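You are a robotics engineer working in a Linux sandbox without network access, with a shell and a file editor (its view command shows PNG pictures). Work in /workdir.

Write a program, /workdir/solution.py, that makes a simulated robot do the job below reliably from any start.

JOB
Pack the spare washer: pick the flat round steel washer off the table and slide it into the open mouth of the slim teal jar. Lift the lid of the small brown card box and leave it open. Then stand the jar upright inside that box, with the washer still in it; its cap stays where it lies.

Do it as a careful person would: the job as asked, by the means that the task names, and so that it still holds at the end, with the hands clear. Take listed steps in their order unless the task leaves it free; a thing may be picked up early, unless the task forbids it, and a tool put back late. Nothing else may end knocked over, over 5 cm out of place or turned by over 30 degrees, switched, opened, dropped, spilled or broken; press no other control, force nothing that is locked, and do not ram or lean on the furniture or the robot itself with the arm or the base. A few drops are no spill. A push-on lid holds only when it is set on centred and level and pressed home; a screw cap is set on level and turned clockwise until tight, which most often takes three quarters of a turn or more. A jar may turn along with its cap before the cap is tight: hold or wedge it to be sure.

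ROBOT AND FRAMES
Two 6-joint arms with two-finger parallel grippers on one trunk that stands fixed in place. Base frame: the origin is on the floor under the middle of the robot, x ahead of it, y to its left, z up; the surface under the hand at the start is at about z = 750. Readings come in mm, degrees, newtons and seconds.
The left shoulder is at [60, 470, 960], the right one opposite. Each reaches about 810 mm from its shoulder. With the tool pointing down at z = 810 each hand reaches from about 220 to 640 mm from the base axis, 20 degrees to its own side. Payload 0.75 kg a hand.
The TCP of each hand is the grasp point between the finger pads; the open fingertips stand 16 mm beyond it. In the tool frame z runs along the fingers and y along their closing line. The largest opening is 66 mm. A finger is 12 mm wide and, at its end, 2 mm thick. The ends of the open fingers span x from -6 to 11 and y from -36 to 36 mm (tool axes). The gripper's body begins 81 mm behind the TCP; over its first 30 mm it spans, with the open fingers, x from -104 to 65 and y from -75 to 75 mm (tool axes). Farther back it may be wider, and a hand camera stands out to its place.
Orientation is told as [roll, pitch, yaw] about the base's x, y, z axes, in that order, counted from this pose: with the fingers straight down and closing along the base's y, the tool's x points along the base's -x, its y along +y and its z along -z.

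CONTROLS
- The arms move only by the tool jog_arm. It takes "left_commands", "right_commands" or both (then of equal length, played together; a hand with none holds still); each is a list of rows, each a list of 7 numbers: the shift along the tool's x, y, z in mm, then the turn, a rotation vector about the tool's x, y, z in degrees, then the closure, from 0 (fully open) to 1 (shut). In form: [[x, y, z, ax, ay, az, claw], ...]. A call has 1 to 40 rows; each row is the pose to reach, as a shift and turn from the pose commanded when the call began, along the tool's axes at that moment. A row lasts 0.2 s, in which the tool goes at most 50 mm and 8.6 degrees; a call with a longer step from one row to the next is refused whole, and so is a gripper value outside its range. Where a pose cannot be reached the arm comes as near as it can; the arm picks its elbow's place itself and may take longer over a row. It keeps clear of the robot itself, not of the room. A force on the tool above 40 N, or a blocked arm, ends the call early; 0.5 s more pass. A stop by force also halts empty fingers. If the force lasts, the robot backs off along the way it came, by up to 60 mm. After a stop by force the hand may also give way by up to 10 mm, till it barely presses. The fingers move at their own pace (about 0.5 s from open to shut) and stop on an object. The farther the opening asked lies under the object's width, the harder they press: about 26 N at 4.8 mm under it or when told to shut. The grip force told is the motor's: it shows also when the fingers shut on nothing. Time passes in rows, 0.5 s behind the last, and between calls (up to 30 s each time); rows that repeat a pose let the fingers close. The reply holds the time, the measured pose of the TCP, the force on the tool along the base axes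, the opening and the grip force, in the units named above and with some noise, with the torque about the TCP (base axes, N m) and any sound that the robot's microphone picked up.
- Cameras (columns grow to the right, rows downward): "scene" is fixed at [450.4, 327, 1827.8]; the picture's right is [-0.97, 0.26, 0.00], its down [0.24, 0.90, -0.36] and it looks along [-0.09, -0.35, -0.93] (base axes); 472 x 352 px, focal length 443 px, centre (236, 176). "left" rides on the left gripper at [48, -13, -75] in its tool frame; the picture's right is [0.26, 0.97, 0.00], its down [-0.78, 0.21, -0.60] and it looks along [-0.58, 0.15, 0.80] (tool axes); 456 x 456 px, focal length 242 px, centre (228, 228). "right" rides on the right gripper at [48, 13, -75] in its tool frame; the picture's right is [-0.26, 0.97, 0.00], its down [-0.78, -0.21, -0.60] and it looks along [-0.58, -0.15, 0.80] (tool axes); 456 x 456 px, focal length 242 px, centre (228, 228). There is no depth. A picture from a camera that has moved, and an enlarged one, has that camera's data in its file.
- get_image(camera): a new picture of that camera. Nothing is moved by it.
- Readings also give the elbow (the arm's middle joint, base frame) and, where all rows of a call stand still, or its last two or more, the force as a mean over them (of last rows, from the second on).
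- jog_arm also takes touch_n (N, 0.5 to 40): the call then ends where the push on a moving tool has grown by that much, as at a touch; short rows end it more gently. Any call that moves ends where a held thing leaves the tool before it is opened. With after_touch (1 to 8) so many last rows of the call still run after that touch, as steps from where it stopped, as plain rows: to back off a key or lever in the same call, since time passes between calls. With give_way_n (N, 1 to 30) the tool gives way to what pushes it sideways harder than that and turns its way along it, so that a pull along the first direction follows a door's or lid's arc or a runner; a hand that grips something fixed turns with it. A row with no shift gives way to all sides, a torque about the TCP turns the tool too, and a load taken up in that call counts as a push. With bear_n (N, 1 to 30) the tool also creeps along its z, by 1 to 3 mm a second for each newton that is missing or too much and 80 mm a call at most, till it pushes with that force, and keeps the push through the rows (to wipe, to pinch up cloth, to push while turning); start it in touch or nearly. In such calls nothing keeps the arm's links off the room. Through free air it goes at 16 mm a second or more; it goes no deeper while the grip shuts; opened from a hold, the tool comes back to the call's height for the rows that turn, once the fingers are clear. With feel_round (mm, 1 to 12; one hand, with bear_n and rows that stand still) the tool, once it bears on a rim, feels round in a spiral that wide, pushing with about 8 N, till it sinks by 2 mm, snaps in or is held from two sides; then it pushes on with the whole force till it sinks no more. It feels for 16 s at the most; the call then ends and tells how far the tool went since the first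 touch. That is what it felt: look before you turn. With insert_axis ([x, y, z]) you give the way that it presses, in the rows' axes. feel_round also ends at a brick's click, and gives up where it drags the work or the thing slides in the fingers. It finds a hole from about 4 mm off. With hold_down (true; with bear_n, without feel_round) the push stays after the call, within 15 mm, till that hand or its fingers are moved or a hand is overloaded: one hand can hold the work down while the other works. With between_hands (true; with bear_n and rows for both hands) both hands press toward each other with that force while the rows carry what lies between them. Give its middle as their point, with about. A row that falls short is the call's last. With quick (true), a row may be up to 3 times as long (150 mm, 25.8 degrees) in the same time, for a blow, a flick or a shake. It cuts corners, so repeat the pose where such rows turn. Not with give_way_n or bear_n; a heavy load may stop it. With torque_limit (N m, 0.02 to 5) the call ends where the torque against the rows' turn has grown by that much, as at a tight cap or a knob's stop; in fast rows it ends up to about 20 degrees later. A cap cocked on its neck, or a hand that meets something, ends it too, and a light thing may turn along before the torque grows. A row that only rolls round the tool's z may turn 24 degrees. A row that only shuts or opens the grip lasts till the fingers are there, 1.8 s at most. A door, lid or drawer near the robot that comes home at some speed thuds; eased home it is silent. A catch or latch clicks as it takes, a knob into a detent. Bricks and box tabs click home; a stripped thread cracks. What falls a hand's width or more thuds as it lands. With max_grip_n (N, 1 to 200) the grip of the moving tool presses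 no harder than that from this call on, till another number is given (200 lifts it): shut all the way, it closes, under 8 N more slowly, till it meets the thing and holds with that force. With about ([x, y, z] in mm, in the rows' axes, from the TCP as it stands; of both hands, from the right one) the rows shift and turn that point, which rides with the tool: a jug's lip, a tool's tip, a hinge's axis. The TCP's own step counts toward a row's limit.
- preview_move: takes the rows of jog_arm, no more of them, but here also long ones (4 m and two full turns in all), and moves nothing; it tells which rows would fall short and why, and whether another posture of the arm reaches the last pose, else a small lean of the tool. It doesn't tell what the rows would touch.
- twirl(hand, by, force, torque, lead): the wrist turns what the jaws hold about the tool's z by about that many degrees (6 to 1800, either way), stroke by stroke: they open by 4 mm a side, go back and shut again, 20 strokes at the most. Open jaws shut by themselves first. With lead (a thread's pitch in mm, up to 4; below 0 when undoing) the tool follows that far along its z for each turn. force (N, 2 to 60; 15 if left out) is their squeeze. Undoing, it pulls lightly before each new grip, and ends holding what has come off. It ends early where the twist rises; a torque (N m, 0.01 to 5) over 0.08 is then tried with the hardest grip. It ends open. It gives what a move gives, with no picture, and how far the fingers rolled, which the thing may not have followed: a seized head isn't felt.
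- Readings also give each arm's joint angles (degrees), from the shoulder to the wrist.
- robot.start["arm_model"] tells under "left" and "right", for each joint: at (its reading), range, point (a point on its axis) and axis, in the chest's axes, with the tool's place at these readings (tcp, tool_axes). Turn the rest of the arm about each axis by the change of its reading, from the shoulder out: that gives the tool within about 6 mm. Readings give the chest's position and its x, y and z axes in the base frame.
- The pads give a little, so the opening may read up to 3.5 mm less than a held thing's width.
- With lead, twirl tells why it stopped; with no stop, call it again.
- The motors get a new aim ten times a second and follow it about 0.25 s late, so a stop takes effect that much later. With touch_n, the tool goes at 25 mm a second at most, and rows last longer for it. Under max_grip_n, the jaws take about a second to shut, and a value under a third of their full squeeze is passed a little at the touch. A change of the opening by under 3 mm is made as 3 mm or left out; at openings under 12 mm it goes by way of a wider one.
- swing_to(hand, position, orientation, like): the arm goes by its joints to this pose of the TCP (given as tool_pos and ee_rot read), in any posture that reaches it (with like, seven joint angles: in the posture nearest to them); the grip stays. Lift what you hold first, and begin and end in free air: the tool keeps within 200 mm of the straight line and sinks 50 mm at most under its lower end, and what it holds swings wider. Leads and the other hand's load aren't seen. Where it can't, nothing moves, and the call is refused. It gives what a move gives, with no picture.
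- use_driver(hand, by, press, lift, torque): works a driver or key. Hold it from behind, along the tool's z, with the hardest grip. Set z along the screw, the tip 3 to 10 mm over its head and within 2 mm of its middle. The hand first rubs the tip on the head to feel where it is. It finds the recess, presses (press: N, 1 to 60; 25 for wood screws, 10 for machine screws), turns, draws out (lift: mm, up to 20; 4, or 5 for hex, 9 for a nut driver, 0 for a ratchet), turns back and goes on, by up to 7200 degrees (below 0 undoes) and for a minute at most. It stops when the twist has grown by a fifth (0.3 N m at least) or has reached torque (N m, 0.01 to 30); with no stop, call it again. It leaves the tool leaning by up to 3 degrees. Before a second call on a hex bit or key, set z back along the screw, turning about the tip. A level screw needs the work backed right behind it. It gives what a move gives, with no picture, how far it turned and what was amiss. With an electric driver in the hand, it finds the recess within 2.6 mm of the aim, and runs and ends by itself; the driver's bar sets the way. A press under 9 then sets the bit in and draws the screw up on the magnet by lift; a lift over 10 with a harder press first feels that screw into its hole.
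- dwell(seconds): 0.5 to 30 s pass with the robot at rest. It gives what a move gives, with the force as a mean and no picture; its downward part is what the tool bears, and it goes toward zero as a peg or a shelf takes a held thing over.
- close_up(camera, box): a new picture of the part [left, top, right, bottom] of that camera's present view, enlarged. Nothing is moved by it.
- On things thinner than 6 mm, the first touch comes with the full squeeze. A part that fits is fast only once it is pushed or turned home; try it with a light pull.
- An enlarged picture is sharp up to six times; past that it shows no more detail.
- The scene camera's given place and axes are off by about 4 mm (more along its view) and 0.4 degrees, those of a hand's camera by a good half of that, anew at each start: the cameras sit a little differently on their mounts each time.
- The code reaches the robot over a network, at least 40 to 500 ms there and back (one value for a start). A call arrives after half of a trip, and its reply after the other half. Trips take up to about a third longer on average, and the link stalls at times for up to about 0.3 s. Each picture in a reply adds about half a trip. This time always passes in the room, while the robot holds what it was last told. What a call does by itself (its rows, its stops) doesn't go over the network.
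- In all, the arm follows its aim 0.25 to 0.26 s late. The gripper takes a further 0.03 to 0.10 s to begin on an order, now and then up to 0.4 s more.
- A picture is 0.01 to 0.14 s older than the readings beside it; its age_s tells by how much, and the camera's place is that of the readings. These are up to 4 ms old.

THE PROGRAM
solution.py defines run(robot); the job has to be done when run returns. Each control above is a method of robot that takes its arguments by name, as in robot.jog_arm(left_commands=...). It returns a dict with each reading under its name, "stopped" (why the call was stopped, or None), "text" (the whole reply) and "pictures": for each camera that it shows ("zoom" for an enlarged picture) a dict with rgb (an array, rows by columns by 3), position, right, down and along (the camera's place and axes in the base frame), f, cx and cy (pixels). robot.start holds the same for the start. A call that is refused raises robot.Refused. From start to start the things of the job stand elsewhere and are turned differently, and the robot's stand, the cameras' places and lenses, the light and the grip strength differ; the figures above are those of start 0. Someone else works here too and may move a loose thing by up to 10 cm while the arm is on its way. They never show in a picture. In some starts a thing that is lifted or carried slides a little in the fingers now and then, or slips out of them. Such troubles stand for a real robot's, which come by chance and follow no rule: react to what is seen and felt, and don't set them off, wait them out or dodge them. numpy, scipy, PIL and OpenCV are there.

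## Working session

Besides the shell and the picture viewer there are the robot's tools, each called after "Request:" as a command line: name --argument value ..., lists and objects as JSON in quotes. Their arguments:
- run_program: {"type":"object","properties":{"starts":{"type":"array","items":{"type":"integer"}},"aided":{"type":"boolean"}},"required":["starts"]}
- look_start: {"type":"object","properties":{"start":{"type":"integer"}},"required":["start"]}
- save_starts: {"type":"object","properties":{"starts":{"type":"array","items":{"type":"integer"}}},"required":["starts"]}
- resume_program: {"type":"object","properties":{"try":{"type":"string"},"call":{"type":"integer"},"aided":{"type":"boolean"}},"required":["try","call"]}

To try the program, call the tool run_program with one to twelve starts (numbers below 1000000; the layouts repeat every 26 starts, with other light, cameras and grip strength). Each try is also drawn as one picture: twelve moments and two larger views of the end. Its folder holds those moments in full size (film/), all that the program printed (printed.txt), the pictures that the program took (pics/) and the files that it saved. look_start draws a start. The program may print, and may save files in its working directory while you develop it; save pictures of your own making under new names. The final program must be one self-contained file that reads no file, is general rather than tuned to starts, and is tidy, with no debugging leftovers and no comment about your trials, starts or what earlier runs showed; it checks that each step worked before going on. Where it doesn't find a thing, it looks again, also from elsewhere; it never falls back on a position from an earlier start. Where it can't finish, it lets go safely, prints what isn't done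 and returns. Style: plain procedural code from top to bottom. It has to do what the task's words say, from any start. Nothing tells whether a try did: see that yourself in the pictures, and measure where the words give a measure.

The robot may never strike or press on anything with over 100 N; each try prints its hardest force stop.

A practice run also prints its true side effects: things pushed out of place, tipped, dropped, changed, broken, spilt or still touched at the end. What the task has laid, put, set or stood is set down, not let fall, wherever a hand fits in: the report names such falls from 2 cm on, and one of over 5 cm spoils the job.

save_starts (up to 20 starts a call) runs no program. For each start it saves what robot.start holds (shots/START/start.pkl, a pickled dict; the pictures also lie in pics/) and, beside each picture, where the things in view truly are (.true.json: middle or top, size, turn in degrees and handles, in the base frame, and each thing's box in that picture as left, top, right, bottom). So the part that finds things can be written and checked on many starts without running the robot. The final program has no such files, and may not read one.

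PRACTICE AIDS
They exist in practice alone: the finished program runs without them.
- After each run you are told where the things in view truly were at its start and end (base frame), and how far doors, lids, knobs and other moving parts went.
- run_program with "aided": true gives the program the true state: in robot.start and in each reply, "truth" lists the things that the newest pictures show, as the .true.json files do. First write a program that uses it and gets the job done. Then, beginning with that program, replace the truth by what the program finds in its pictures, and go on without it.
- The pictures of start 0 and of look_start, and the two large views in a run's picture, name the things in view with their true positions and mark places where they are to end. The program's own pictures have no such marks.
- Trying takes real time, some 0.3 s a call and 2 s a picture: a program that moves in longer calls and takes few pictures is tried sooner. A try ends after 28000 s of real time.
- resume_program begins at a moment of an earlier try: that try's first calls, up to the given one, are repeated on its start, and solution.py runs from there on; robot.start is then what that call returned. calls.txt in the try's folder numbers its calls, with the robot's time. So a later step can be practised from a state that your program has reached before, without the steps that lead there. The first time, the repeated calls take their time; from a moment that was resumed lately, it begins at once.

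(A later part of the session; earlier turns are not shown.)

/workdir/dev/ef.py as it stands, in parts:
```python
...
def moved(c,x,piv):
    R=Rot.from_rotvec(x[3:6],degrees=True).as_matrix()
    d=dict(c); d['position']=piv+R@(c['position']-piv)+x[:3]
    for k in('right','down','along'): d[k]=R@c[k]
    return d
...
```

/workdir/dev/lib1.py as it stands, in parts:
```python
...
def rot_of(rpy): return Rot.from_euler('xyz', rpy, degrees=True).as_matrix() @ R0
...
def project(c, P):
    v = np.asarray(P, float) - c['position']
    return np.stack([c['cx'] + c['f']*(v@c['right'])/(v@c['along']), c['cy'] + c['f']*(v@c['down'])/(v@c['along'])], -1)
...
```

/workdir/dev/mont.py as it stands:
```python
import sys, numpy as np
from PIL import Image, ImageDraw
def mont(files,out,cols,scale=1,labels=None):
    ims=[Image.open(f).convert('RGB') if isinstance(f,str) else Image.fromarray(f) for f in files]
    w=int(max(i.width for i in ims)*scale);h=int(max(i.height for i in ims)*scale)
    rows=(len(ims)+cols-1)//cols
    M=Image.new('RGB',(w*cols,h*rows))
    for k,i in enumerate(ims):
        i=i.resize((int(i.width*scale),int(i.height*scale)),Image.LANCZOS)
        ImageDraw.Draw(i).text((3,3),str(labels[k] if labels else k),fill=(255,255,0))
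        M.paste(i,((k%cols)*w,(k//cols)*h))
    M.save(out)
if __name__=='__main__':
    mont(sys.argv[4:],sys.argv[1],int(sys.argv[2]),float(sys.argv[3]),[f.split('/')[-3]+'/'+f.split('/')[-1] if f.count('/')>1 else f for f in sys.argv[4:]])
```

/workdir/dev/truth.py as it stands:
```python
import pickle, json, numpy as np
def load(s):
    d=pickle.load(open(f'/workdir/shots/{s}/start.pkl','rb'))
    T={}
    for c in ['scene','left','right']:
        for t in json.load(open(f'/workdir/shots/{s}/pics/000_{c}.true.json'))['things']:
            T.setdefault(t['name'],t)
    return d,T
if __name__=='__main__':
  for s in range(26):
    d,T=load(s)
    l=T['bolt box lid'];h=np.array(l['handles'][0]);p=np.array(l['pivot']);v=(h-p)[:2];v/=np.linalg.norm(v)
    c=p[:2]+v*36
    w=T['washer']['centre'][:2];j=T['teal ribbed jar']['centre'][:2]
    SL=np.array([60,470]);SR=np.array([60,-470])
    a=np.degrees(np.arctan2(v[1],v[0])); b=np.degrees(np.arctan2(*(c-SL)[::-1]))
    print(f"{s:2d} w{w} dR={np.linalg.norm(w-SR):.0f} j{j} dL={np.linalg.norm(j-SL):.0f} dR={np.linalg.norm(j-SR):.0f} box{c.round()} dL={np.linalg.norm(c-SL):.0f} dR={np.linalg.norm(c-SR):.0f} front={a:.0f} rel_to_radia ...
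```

View /workdir/dev/m1.png

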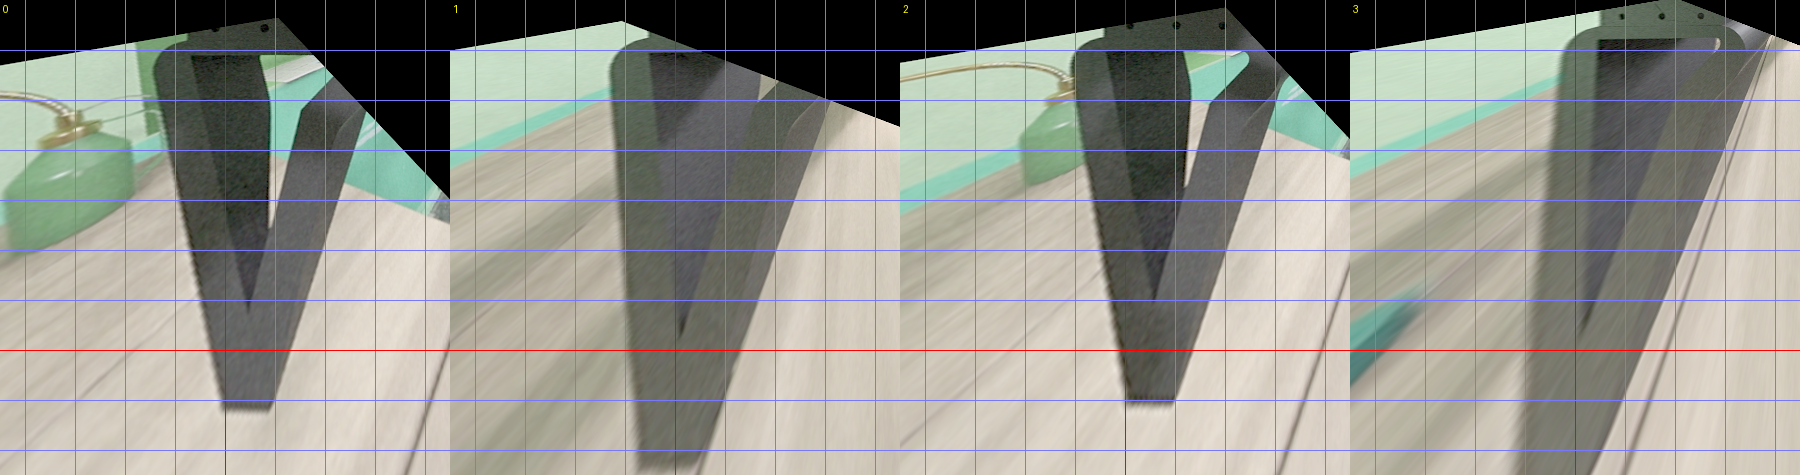

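```bash
cd /workdir/dev; cat > fing2.py <<'E'
from ef import *
from truth import load
ims=[]
def in_tool(st,c,h):
    c=dict(c); R=rot_of(st[h+'_ee_rot']); p=np.array(st[h+'_tool_pos'])
    c['position']=R.T@(c['position']-p)
    for k in('right','down','along'): c[k]=R.T@c[k]
    return c
if __name__=='__main__':
  for h in('left','right'):
    A=[]
    for s in range(40):
        d,T=load(s); c=in_tool(d,d['pictures'][h],h)
        A.append(np.r_[c['position'],c['along']*57.3,c['right']*57.3])
        if s<3:
            for sg in(-1,1):
                u=project(c,[2.5,sg*33,16]).astype(int); im=c['rgb'][u[1]-25:u[1]+35,u[0]-30:u[0]+30]
                im=cv2.resize((255*(im/255)**.6).astype(np.uint8),None,fx=5,fy=5,interpolation=cv2.INTER_CUBIC)
                for P in([-3,sg*33,16],[8,sg*33,16],[8,sg*35,16]):
                    q=(project(c,P)-u+[30,25])*5; cv2.circle(im,(int(q[0]),int(q[1])),2,(255,0,0),-1)
                ims.append(im)
    print(np.round(np.mean(A,0),2).tolist(),np.round(np.std(A,0),2).tolist())
  mont(ims,'/workdir/dev/m1.png',6)
E
python3 fing2.py
```

```text
[47.59, -13.06, -74.86, -33.04, 8.73, 45.99, 14.66, 55.39, 0.01] [0.14, 0.16, 0.17, 0.05, 0.05, 0.03, 0.05, 0.01, 0.05]
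[48.4, 11.4, -75.13, -33.05, -8.77, 45.98, -14.67, 55.39, 0.01] [0.15, 0.13, 0.14, 0.05, 0.04, 0.04, 0.05, 0.01, 0.04]
```

View /workdir/dev/m1.png

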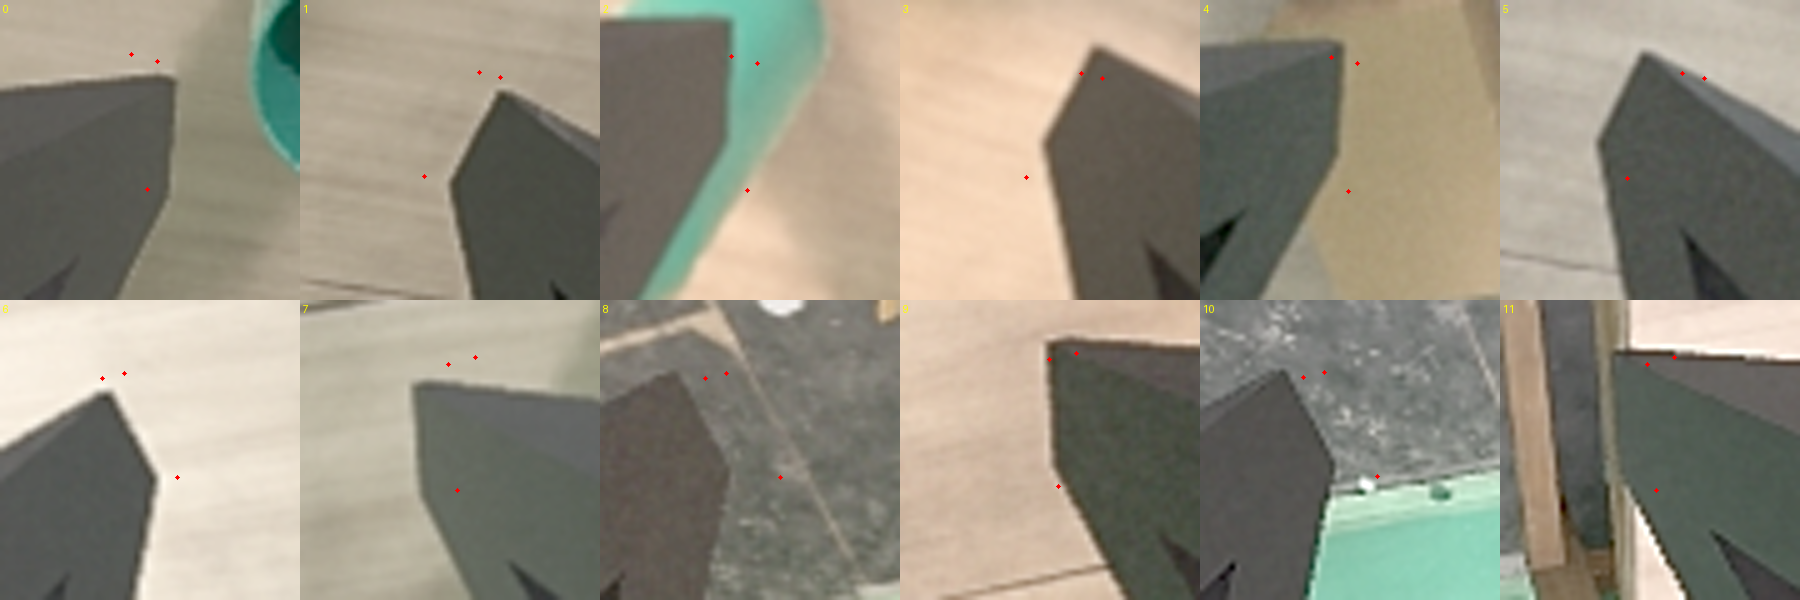

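```bash
cd /workdir/dev; cat > fing3.py <<'E'
from ef import *
from truth import load
from fing2 import in_tool
def outline(g,s,o=33):
    xa,xb,xc,xd,yd,zt,yt=g
    V=np.array([[xb,o*s,-45],[xa,o*s,zt],[xc,(o+yt)*s,zt],[xd,(o+yd)*s,-14]])
    P=[];T=[]
    for a,b,n in zip(V,V[1:],(24,10,16)):
        for t in np.linspace(.12,.88,n): P.append(a+(b-a)*t); T.append((b-a)/np.linalg.norm(b-a)*s)
    return np.array(P),np.array(T)
def both(g): return [np.concatenate(z) for z in zip(outline(g,-1),outline(g,1))]
def steps(G,u,n,w):
    s=np.arange(-w-1,w+1.01,0.5); g=u[:,None]+n[:,None]*s[None,:,None]
    prof=map_coordinates(G,[g[...,1]-.5,g[...,0]-.5],order=1,mode='nearest')
    d=prof[:,4:]-prof[:,:-4]; s=s[2:-2]
    k=np.clip(d.argmax(1),1,len(s)-2); i=np.arange(len(u)); a,b,c=d[i,k-1],d[i,k],d[i,k+1]
    return s[k]+np.clip(0.25*(a-c)/np.minimum(a-2*b+c,-1e-9),-.5,.5),b
g=np.array([-2.5,-17,7.5,15,10,16,0.3])
D=[]
for h in('left','right'):
  for s in range(40):
    d,T=load(s); c=in_tool(d,d['pictures'][h],h)
    G=gaussian_filter(c['rgb'].astype(float).mean(2),.7)
    D.append(dict(c=c,G=G,x=np.zeros(6),h=h,s=s))
for it,w in enumerate((14,10,6,4,3,2,2)):
    for d in D:
        c=d['c']; P,T=both(g); cc=moved(c,d['x'],c['position'])
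        u=project(cc,P); t=project(cc,P+T)-u; t/=np.linalg.norm(t,axis=1)[:,None]; n=np.stack([t[:,1],-t[:,0]],1)
        off,st=steps(d['G'],u,n,w); d['q']=u+n*off[:,None]; d['n']=n; d['ok']=st>25
        d['f']=lambda x,g,d=d:np.r_[(((project(moved(d['c'],x,d['c']['position']),both(g)[0])-d['q'])*d['n']).sum(1)*d['ok']),x[:3]/8,x[3:]/.3]
        d['x']=least_squares(lambda x:d['f'](x,g),d['x'],loss='cauchy',f_scale=max(w/6,.3)).x
    good=[d for d in D if d['ok'].mean()>.9]
    for k in range(4):
        rows=[];rhs=[]
        for d in good:
            r=d['f'](d['x'],g); wt=1/np.sqrt(1+(r/max(w/6,.3))**2)
            Jx=np.array([(d['f'](d['x']+e*1e-3,g)-r)*1e3 for e in np.eye(6)]).T*wt[:,None]
            Jg=np.array([(d['f'](d['x'],g+e*1e-3)-r)*1e3 for e in np.eye(7)]).T*wt[:,None]
            Pn=np.eye(len(r))-Jx@np.linalg.pinv(Jx); rows.append(Pn@Jg); rhs.append(-Pn@(r*wt)); d['J']=(Jx,Jg,r*wt)
        dg=np.linalg.lstsq(np.r_[np.concatenate(rows),np.eye(7)*.3],np.r_[np.concatenate(rhs),np.zeros(7)],rcond=None)[0]; g=g+dg
        for d in good: Jx,Jg,r=d['J']; d['x']=d['x']-np.linalg.pinv(Jx)@(r+Jg@dg)
    print(w,len(good),np.round(g,2).tolist(),np.median([np.median(abs(d['f'](d['x'],g)[:-6])) for d in good]))
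for h in('left','right'):
    X=np.array([d['x'] for d in good if d['h']==h]); print(h,len(X),np.round(X.mean(0),2).tolist(),np.round(X.std(0),2).tolist(), np.round(abs(X).max(0),2).tolist())
print(np.round([np.percentile(abs(d['f'](d['x'],g)[:-6]),80) for d in good],2).tolist())
E
time python3 fing3.py
```

```text
14 41 [-1.67, -13.24, 8.63, 18.55, 5.94, 21.48, -0.15] 0.131254874895605
10 50 [-1.48, -12.01, 8.76, 17.65, 5.84, 18.21, 0.09] 0.12389570192393184
6 52 [-1.51, -11.83, 8.75, 17.02, 6.38, 16.83, 0.08] 0.09409852488369194
4 52 [-1.48, -11.78, 8.77, 16.76, 7.09, 16.61, 0.09] 0.08436233998091222
3 52 [-1.49, -11.8, 8.76, 16.64, 7.44, 16.61, 0.09] 0.07424054627226748
2 52 [-1.49, -11.82, 8.77, 16.55, 7.76, 16.63, 0.09] 0.07104076579576496
2 51 [-1.44, -11.79, 8.82, 16.59, 7.82, 16.69, 0.09] 0.07414613266045134
left 37 [-0.02, 4.15, 0.14, 1.62, -0.0, 0.43] [1.75, 1.17, 2.31, 0.25, 0.32, 0.16] [3.66, 6.93, 5.06, 2.1, 0.75, 0.66]
right 14 [-0.11, -2.32, -0.36, -1.67, 0.16, -0.48] [1.55, 0.98, 2.25, 0.25, 0.23, 0.2] [4.11, 4.29, 4.65, 2.07, 0.49, 0.8]
[0.15, 0.21, 0.22, 0.26, 0.17, 0.17, 0.19, 0.2, 0.15, 0.23, 0.22, 0.16, 0.19, 0.13, 0.2, 0.19, 0.18, 0.23, 0.18, 0.15, 0.22, 0.23, 0.17, 0.13, 0.17, 0.14, 0.17, 0.21, 0.18, 0.19, 0.26, 0.17, 0.2, 0.24, 0.18, 0.14, 0.16, 0.18, 0.17, 0.26, 0.13, 0.16, 0.16, 0.16, 0.21, 0.22, 0.14, 0.18, 0.18, 0.16, 0.16]
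real	0m28.917s
user	0m31.618s
sys	0m0.259s
```

```bash
cd /workdir/dev; sed -i 's/xa,xb,xc,xd,yd,zt,yt=g/xa,xb,xc,xd,yd,zt,yt,yb,ya=g/; s/V=np.array(\[\[xb,o\*s,-45\],\[xa,o\*s,zt\]/V=np.array([[xb,(o+yb)*s,-45],[xa,(o+ya)*s,zt]/; s/g=np.array(\[-2.5,-17,7.5,15,10,16,0.3\])/g=np.array([-1.5,-12,8.7,16.5,7.8,16.5,0.1,0,0])/; s/np.eye(7)/np.eye(9)/g; s/np.zeros(7)/np.zeros(9)/; s/x\[:3\]\/8,x\[3:\]\/.3/x[:3]\/8,x[3:]\/.4/' fing3.py; python3 fing3.py | head -9
```

```text
14 46 [1.36, -16.74, 11.09, 16.07, 10.01, 11.48, -1.71, 2.61, -1.79] 0.10402904468297361
10 53 [0.91, -18.29, 10.74, 15.85, 10.89, 12.34, -1.3, 3.53, -1.41] 0.09037575135434359
6 51 [0.75, -18.4, 10.58, 15.69, 10.81, 12.27, -1.25, 3.55, -1.37] 0.07966189932987577
4 51 [0.69, -18.48, 10.53, 15.74, 10.66, 12.4, -1.21, 3.58, -1.33] 0.0767659087566266
3 51 [0.7, -18.52, 10.55, 15.76, 10.73, 12.44, -1.16, 3.65, -1.29] 0.07794773260418764
2 51 [0.68, -18.54, 10.53, 15.78, 10.62, 12.47, -1.16, 3.65, -1.28] 0.07611399167232716
2 51 [0.69, -18.54, 10.54, 15.76, 10.67, 12.43, -1.17, 3.65, -1.29] 0.07683116585206892
left 38 [-0.03, 1.33, 0.05, 0.06, 0.01, -0.2] [2.03, 1.56, 2.15, 0.11, 0.13, 0.17] [4.24, 5.07, 4.78, 0.31, 0.28, 0.56]
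right 13 [-0.15, 0.46, -0.18, -0.06, 0.09, 0.2] [1.82, 1.3, 1.94, 0.14, 0.12, 0.15] [4.69, 2.59, 3.77, 0.28, 0.32, 0.58]
```

```bash
cd /workdir/dev; cat > fing4.py <<'E'
exec(open('fing3.py').read().split('g=np.array([-1.5')[0])
g0=np.array([0.69, -18.54, 10.54, 15.76, 10.67, 12.43, -1.17, 3.65, -1.29])
def model(k,o):
    xa,xb,xc,xd,yd,zt,yt,yb,ya=g0; P=[];T=[];out=[]
    for s in(-1,1):
        V=np.array([[xb,(33+yb)*s,-45],[xa,(33+ya)*s,zt],[xc,(33+yt)*s,zt],[xd,(33+yd)*s,-14]])
        V=(V-[48,0,-75])*k+[48,0,-75]; V[:,1]+=s*(o-33); out.append(V)
        for a,b,n in zip(V,V[1:],(24,10,16)):
            for t in np.linspace(.12,.88,n): P.append(a+(b-a)*t); T.append((b-a)/np.linalg.norm(b-a)*s)
    return np.array(P),np.array(T),out
L=pickle.load(open('/workdir/runs/006_start23/log.pkl','rb'))
D=[]
for tag,r,kw in L:
    if tag=='fing' and kw['state']['right_opening']>20:
        c=in_tool(kw['state'],r['pictures']['right'],'right'); 
        if D: c.update({k:D[0]['c'][k] for k in('position','right','down','along')})
        D.append(dict(c=c,o=kw['state']['right_opening']/2,G=gaussian_filter(c['rgb'].astype(float).mean(2),.7)))
x=np.r_[np.zeros(6),1.04]
for w in(12,8,4,2,2):
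    for d in D:
        P,T,_=model(x[6],d['o']); cc=moved(d['c'],x,d['c']['position'])
        u=project(cc,P); t=project(cc,P+T)-u; t/=np.linalg.norm(t,axis=1)[:,None]; n=np.stack([t[:,1],-t[:,0]],1)
        off,st=steps(d['G'],u,n,w); d['q']=u+n*off[:,None]; d['n']=n; d['ok']=st>25
    f=lambda x:np.concatenate([((project(moved(d['c'],x,d['c']['position']),model(x[6],d['o'])[0])-d['q'])*d['n']).sum(1)*d['ok'] for d in D]+[x[3:6]/.3])
    x=least_squares(f,x,loss='cauchy',f_scale=.3).x; print(np.round(x,3).tolist(),np.median(abs(f(x))))
print(np.round(model(x[6],33)[2][1],2).tolist())
E
python3 fing4.py
```

```text
[0.928, 1.801, -0.544, -0.133, 0.397, 0.037, 1.05] 0.15261027617337186
[0.929, 1.934, -0.493, -0.089, 0.363, 0.1, 1.049] 0.17489243154558373
[0.932, 1.954, -0.484, -0.082, 0.355, 0.11, 1.049] 0.16971559441797085
[0.931, 1.952, -0.486, -0.083, 0.356, 0.11, 1.049] 0.1722416172634491
[0.932, 1.952, -0.486, -0.083, 0.356, 0.11, 1.049] 0.17276454899545776
[[-21.82, 38.45, -43.52], [-1.64, 33.27, 16.73], [8.7, 33.4, 16.73], [14.17, 45.82, -11.0]]
```

```bash
cd /workdir/dev; cat > jarprof.py <<'E'
from ef import *
import matplotlib; 
L=pickle.load(open('/workdir/runs/006_start23/log.pkl','rb'))
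Z=[r['pictures']['zoom'] for t,r,k in L if t=='zoom']
j=np.array([450,0,750.])
def circ(r,z,n=90,a0=0,a1=360):
    a=np.radians(np.linspace(a0,a1,n,endpoint=False)); return j+np.stack([r*np.cos(a),r*np.sin(a),z+0*a],1)
def teal(c):
    a=np.log(gaussian_filter(c['rgb'].astype(float),(.8,.8,0))+8); return a[...,1]-a[...,0]
def samp(G,u): return map_coordinates(G,[u[...,1]-.5,u[...,0]-.5],order=1,mode='constant',cval=np.nan)
ims=[]
for a,b in((0,1),(2,3)):
    c,c2=Z[a],Z[b]
    # rim points picked along the bright ring
    G=gaussian_filter(c['rgb'][...,1].astype(float),.8); ridge=G-gaussian_filter(G,4)
    guess={0:((215,317),(113,35),-7),2:((214,320),(127,55),-7)}[a]
    t=np.radians(np.arange(0,360,4)); ca,sa=np.cos(np.radians(guess[2])),np.sin(np.radians(guess[2]))
    for it in range(3):
        e=np.stack([guess[1][0]*np.cos(t),guess[1][1]*np.sin(t)],1)@np.array([[ca,sa],[-sa,ca]])+guess[0]
        n=np.stack([np.cos(t)/guess[1][0],np.sin(t)/guess[1][1]],1)@np.array([[ca,sa],[-sa,ca]]); n/=np.linalg.norm(n,axis=1)[:,None]
        s=np.arange(-6,6.1,.25)/(it+1); T=teal(c); g=e[:,None]+n[:,None]*s[None,:,None]
        pr=samp(ridge,g)*(samp(T,g)>.3); q=e+n*s[pr.argmax(1)][:,None]
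        (cx,cy),(w,h),an=cv2.fitEllipse(q.astype(np.float32)); guess=((cx,cy),(h/2,w/2),an-90); ca,sa=np.cos(np.radians(guess[2])),np.sin(np.radians(guess[2]))
    piv=c['position']
    def back(cc,q,z):
        d=(q[:,0:1]-cc['cx'])/cc['f']*cc['right']+(q[:,1:2]-cc['cy'])/cc['f']*cc['down']+cc['along']; return cc['position']+d*((z-cc['position'][2])/d[:,2:3])
    for rr in(26.0,):
        def prof(x):
            out=[]
            for z in np.arange(0,196,2.):
                lr=[]
                for cc0 in(c,c2):
                    cc=moved(cc0,x,piv); e=cc['position']-j; az=np.arctan2(e[1],e[0]); side=np.array([-np.sin(az),np.cos(az),0]); D=np.hypot(*e[:2])
                    rs=np.arange(22,38,.1); v=[]
                    for sg in(-1,1):
                        P=j+[0,0,z]+sg*side*(rs*np.sqrt(1-(rs/D)**2))[:,None]+np.array([np.cos(az),np.sin(az),0])*(rs*rs/D)[:,None]
                        rgb=np.stack([samp(gaussian_filter(cc0['rgb'][...,k].astype(float),.8) if 0 else cc0['_s'][...,k],project(cc,P)) for k in range(3)],1)
                        la=np.log(rgb+8); tt=la[:,1]-la[:,0]
                        d=np.linalg.norm(la[4:]-la[:-4],axis=1)+2*np.maximum(tt[:-4]-tt[4:],0)
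                        v.append(np.nan if np.isnan(d).any() else rs[2+d.argmax()])
                    lr.append(v)
                out.append(np.nanmean(lr,0) if not np.isnan(lr).all() else [np.nan]*2)
            return np.array(out)
        for cc in(c,c2): cc['_s']=gaussian_filter(cc['rgb'].astype(float),(.8,.8,0))
        f=lambda x:np.r_[np.linalg.norm(back(moved(c,x,piv),q,945)[:,:2]-j[:2],axis=1)-rr,x[:3]/300,x[3:]/30]
        x=least_squares(f,np.zeros(6),loss='cauchy',f_scale=.3).x; print(np.round(x,1),np.median(abs(f(x))))
        p=prof(x); print(np.round(np.nanmean(p,1),1).tolist()); print(np.round(p[::8,0]-p[::8,1],1).tolist())
        for cc in(c,c2):
            im=cc['rgb'].copy()
            for r,z in((rr,195),(32,0),(28,0),(32,4)):
                for u in project(moved(cc,x,piv),circ(r,z)): cv2.circle(im,(int(u[0]),int(u[1])),1,(255,0,0) if r!=28 else (0,0,255),-1)
            ims.append(im)
mont(ims[:2],'/workdir/dev/m1.png',4)
E
sed -i 's/import matplotlib; //' jarprof.py; python3 jarprof.py 2>&1 | grep -v -i -e warn -e nanmean
```

```text
[-0.4 12.2 -3.6 -1.1 -1.9  0.3] 0.17020365582031083
[29.8, 30.1, 30.4, 30.5, 30.7, 30.8, 30.2, 30.8, 30.8, 30.5, 30.9, 30.9, 30.8, 30.7, 30.7, 30.7, 30.4, 29.6, 29.7, 29.6, 29.8, 30.1, 30.4, 30.5, 30.8, 30.7, 30.7, 30.5, 30.3, 29.5, 29.3, 29.5, 29.8, 30.1, 30.3, 30.5, 30.7, 30.6, 30.5, 30.3, 29.3, 29.0, 29.3, nan, nan, nan, nan, nan, nan, nan, nan, 28.8, 29.2, 29.6, 29.8, 30.1, 30.3, 30.6, 30.8, 30.7, 30.7, 30.4, 30.1, 29.8, 29.3, 29.2, 29.5, 29.8, 30.0, 30.3, 30.3, 30.4, 30.6, 30.0, 29.7, 29.8, 29.2, 29.2, 29.4, 29.7, 30.1, 30.3, 30.5, 30.4, 29.9, 29.1, 28.4, 27.7, 26.8, 26.6, 26.6, 26.7, 26.6, 26.6, 26.7, 26.7, 25.1, 25.8]
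[-2.3, -2.4, -2.2, -1.9, -1.7, -0.3, nan, nan, -0.1, -1.0, -0.5, -0.8, -3.5]
[-1.6 10.2 -4.6 -0.8 -1.9  0.2] 0.13360350153132572
[nan, nan, nan, nan, nan, nan, nan, nan, 30.3, 30.3, 30.3, 30.3, 30.8, 30.9, 30.8, 30.7, 30.6, 30.4, 30.2, 30.0, 30.2, 30.4, 30.6, 30.7, 30.8, 30.8, 30.7, 30.7, 30.5, 29.8, 30.5, 30.3, 30.6, 30.8, 31.0, 31.1, 31.2, 31.2, 31.1, 29.1, 30.7, 29.6, 29.9, 30.1, 30.4, 30.7, 30.9, 31.0, 31.1, 31.0, 31.0, nan, nan, nan, nan, 30.1, 30.4, 30.7, 30.9, 30.9, 30.9, 30.8, 30.4, 29.4, 29.4, 29.5, 29.7, 29.9, 30.2, 30.5, 30.7, 30.7, 30.6, 30.4, 30.0, 29.4, 29.4, 29.5, 29.6, 29.9, 30.2, 30.5, 30.6, 30.8, 30.5, 29.8, 29.2, 28.5, 27.3, 27.0, 26.8, 26.9, 26.9, 26.7, 26.7, 23.4, 24.6, 26.0]
[nan, nan, -1.1, -0.9, nan, nan, nan, nan, 0.2, -0.2, -0.5, 0.4, -0.5]
```

View /workdir/dev/m1.png

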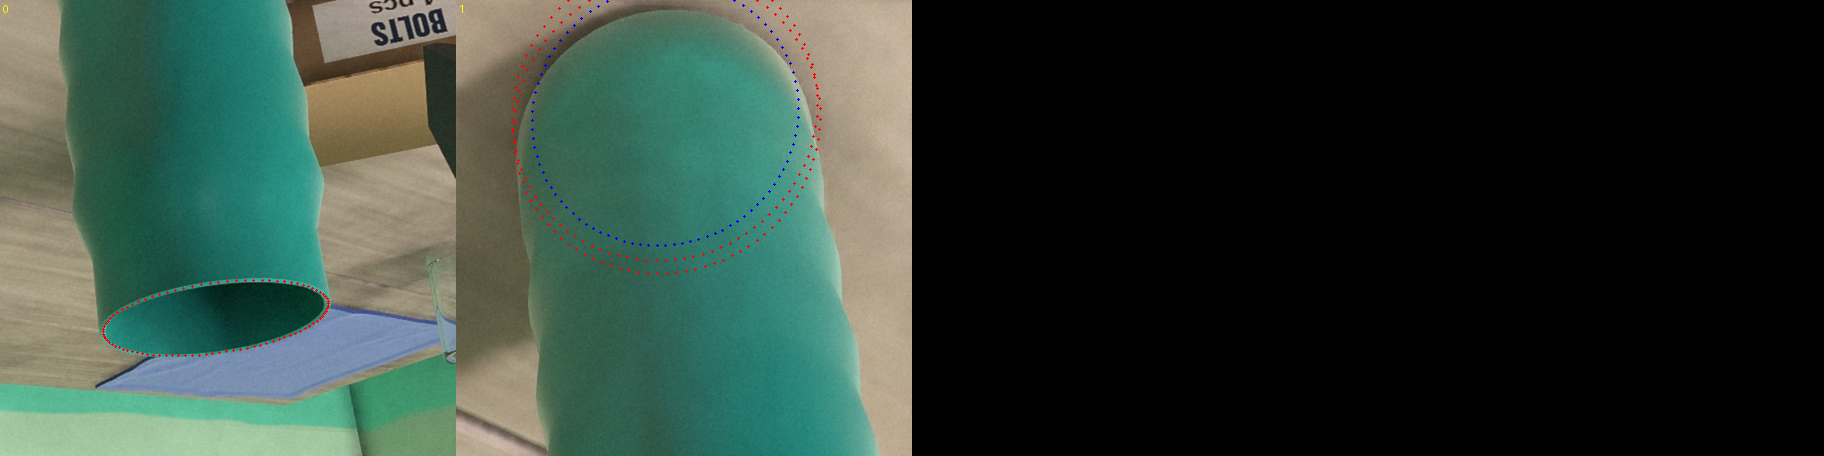

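```bash
cd /workdir/dev; cat > col.py <<'E'
from ef import *
from truth import load
ims=[]
def at(A,u): return map_coordinates(A,[u[...,1]-.5,u[...,0]-.5],order=1,mode='nearest')
for s in range(40):
    d,T=load(s); c=d['pictures']['scene']
    a=np.log(gaussian_filter(c['rgb'].astype(float),(.6,.6,0))+8)
    rg=a[...,0]-a[...,1]; gb=a[...,1]-a[...,2]; Lm=a.mean(2)
    b=np.array(T['bolt box lid']['centre']); t=np.linspace(0,6.28,24); ring=np.stack([np.cos(t),np.sin(t),0*t],1)
    ui=project(c,b+15*ring); uo=project(c,b+110*ring)
    if s%2==0: print(s,'box',[round(float(np.median(at(A,ui))),2) for A in(Lm,rg,gb)],'wood',[np.round(np.percentile(at(A,uo),[10,50,90]),2).tolist() for A in(Lm,rg,gb)])
    if s in(1,2,3,10,14,18,17,20):
        ims.append(cv2.applyColorMap(np.clip((gb+.05)*420,0,255).astype(np.uint8),cv2.COLORMAP_TURBO)[...,::-1].copy())
mont(ims,'m1.png',4,1)
E
python3 col.py
```

```text
0 box [4.49, 0.18, 0.47] wood [[4.56, 4.72, 4.8], [0.09, 0.11, 0.13], [0.21, 0.24, 0.26]]
2 box [4.5, 0.08, 0.33] wood [[4.47, 4.69, 4.88], [-0.03, -0.01, 0.01], [0.07, 0.09, 0.14]]
4 box [4.82, 0.2, 0.37] wood [[4.56, 4.73, 4.94], [0.05, 0.08, 0.1], [0.16, 0.2, 0.23]]
6 box [4.73, 0.23, 0.45] wood [[4.78, 4.99, 5.1], [0.11, 0.14, 0.15], [0.19, 0.21, 0.26]]
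8 box [4.95, 0.21, 0.36] wood [[4.59, 4.69, 5.03], [0.07, 0.1, 0.12], [0.17, 0.2, 0.26]]
10 box [4.62, 0.23, 0.42] wood [[4.69, 4.82, 5.15], [0.11, 0.14, 0.19], [0.18, 0.2, 0.24]]
12 box [4.62, 0.15, 0.36] wood [[4.52, 4.72, 4.97], [0.04, 0.06, 0.07], [0.14, 0.16, 0.2]]
14 box [4.75, 0.23, 0.39] wood [[4.43, 4.74, 4.88], [0.11, 0.13, 0.15], [0.18, 0.22, 0.28]]
16 box [4.9, 0.24, 0.38] wood [[4.66, 5.02, 5.11], [0.08, 0.14, 0.15], [0.17, 0.19, 0.25]]
18 box [4.91, 0.26, 0.42] wood [[4.51, 4.93, 5.02], [0.14, 0.16, 0.17], [0.22, 0.24, 0.3]]
20 box [4.63, 0.15, 0.34] wood [[4.35, 4.48, 4.74], [-0.01, 0.02, 0.05], [0.14, 0.2, 0.23]]
22 box [5.08, 0.19, 0.31] wood [[4.36, 5.1, 5.2], [0.08, 0.09, 0.1], [0.1, 0.11, 0.14]]
24 box [4.9, 0.22, 0.42] wood [[4.51, 4.82, 5.05], [0.06, 0.11, 0.13], [0.21, 0.23, 0.33]]
26 box [4.53, 0.2, 0.52] wood [[4.53, 4.79, 4.93], [0.13, 0.14, 0.17], [0.25, 0.28, 0.33]]
28 box [4.53, 0.18, 0.43] wood [[4.51, 4.92, 5.03], [0.09, 0.12, 0.14], [0.15, 0.17, 0.24]]
30 box [5.07, 0.13, 0.32] wood [[4.62, 5.11, 5.21], [-0.03, 0.03, 0.04], [0.11, 0.14, 0.25]]
32 box [4.55, 0.16, 0.46] wood [[4.63, 4.95, 5.06], [0.06, 0.1, 0.1], [0.17, 0.2, 0.26]]
34 box [4.87, 0.18, 0.34] wood [[4.62, 4.8, 4.98], [0.06, 0.08, 0.09], [0.15, 0.16, 0.21]]
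36 box [4.65, 0.23, 0.41] wood [[4.58, 4.85, 4.99], [0.12, 0.14, 0.15], [0.17, 0.18, 0.23]]
38 box [4.71, 0.15, 0.38] wood [[4.63, 4.78, 4.99], [0.03, 0.06, 0.08], [0.15, 0.18, 0.21]]
```

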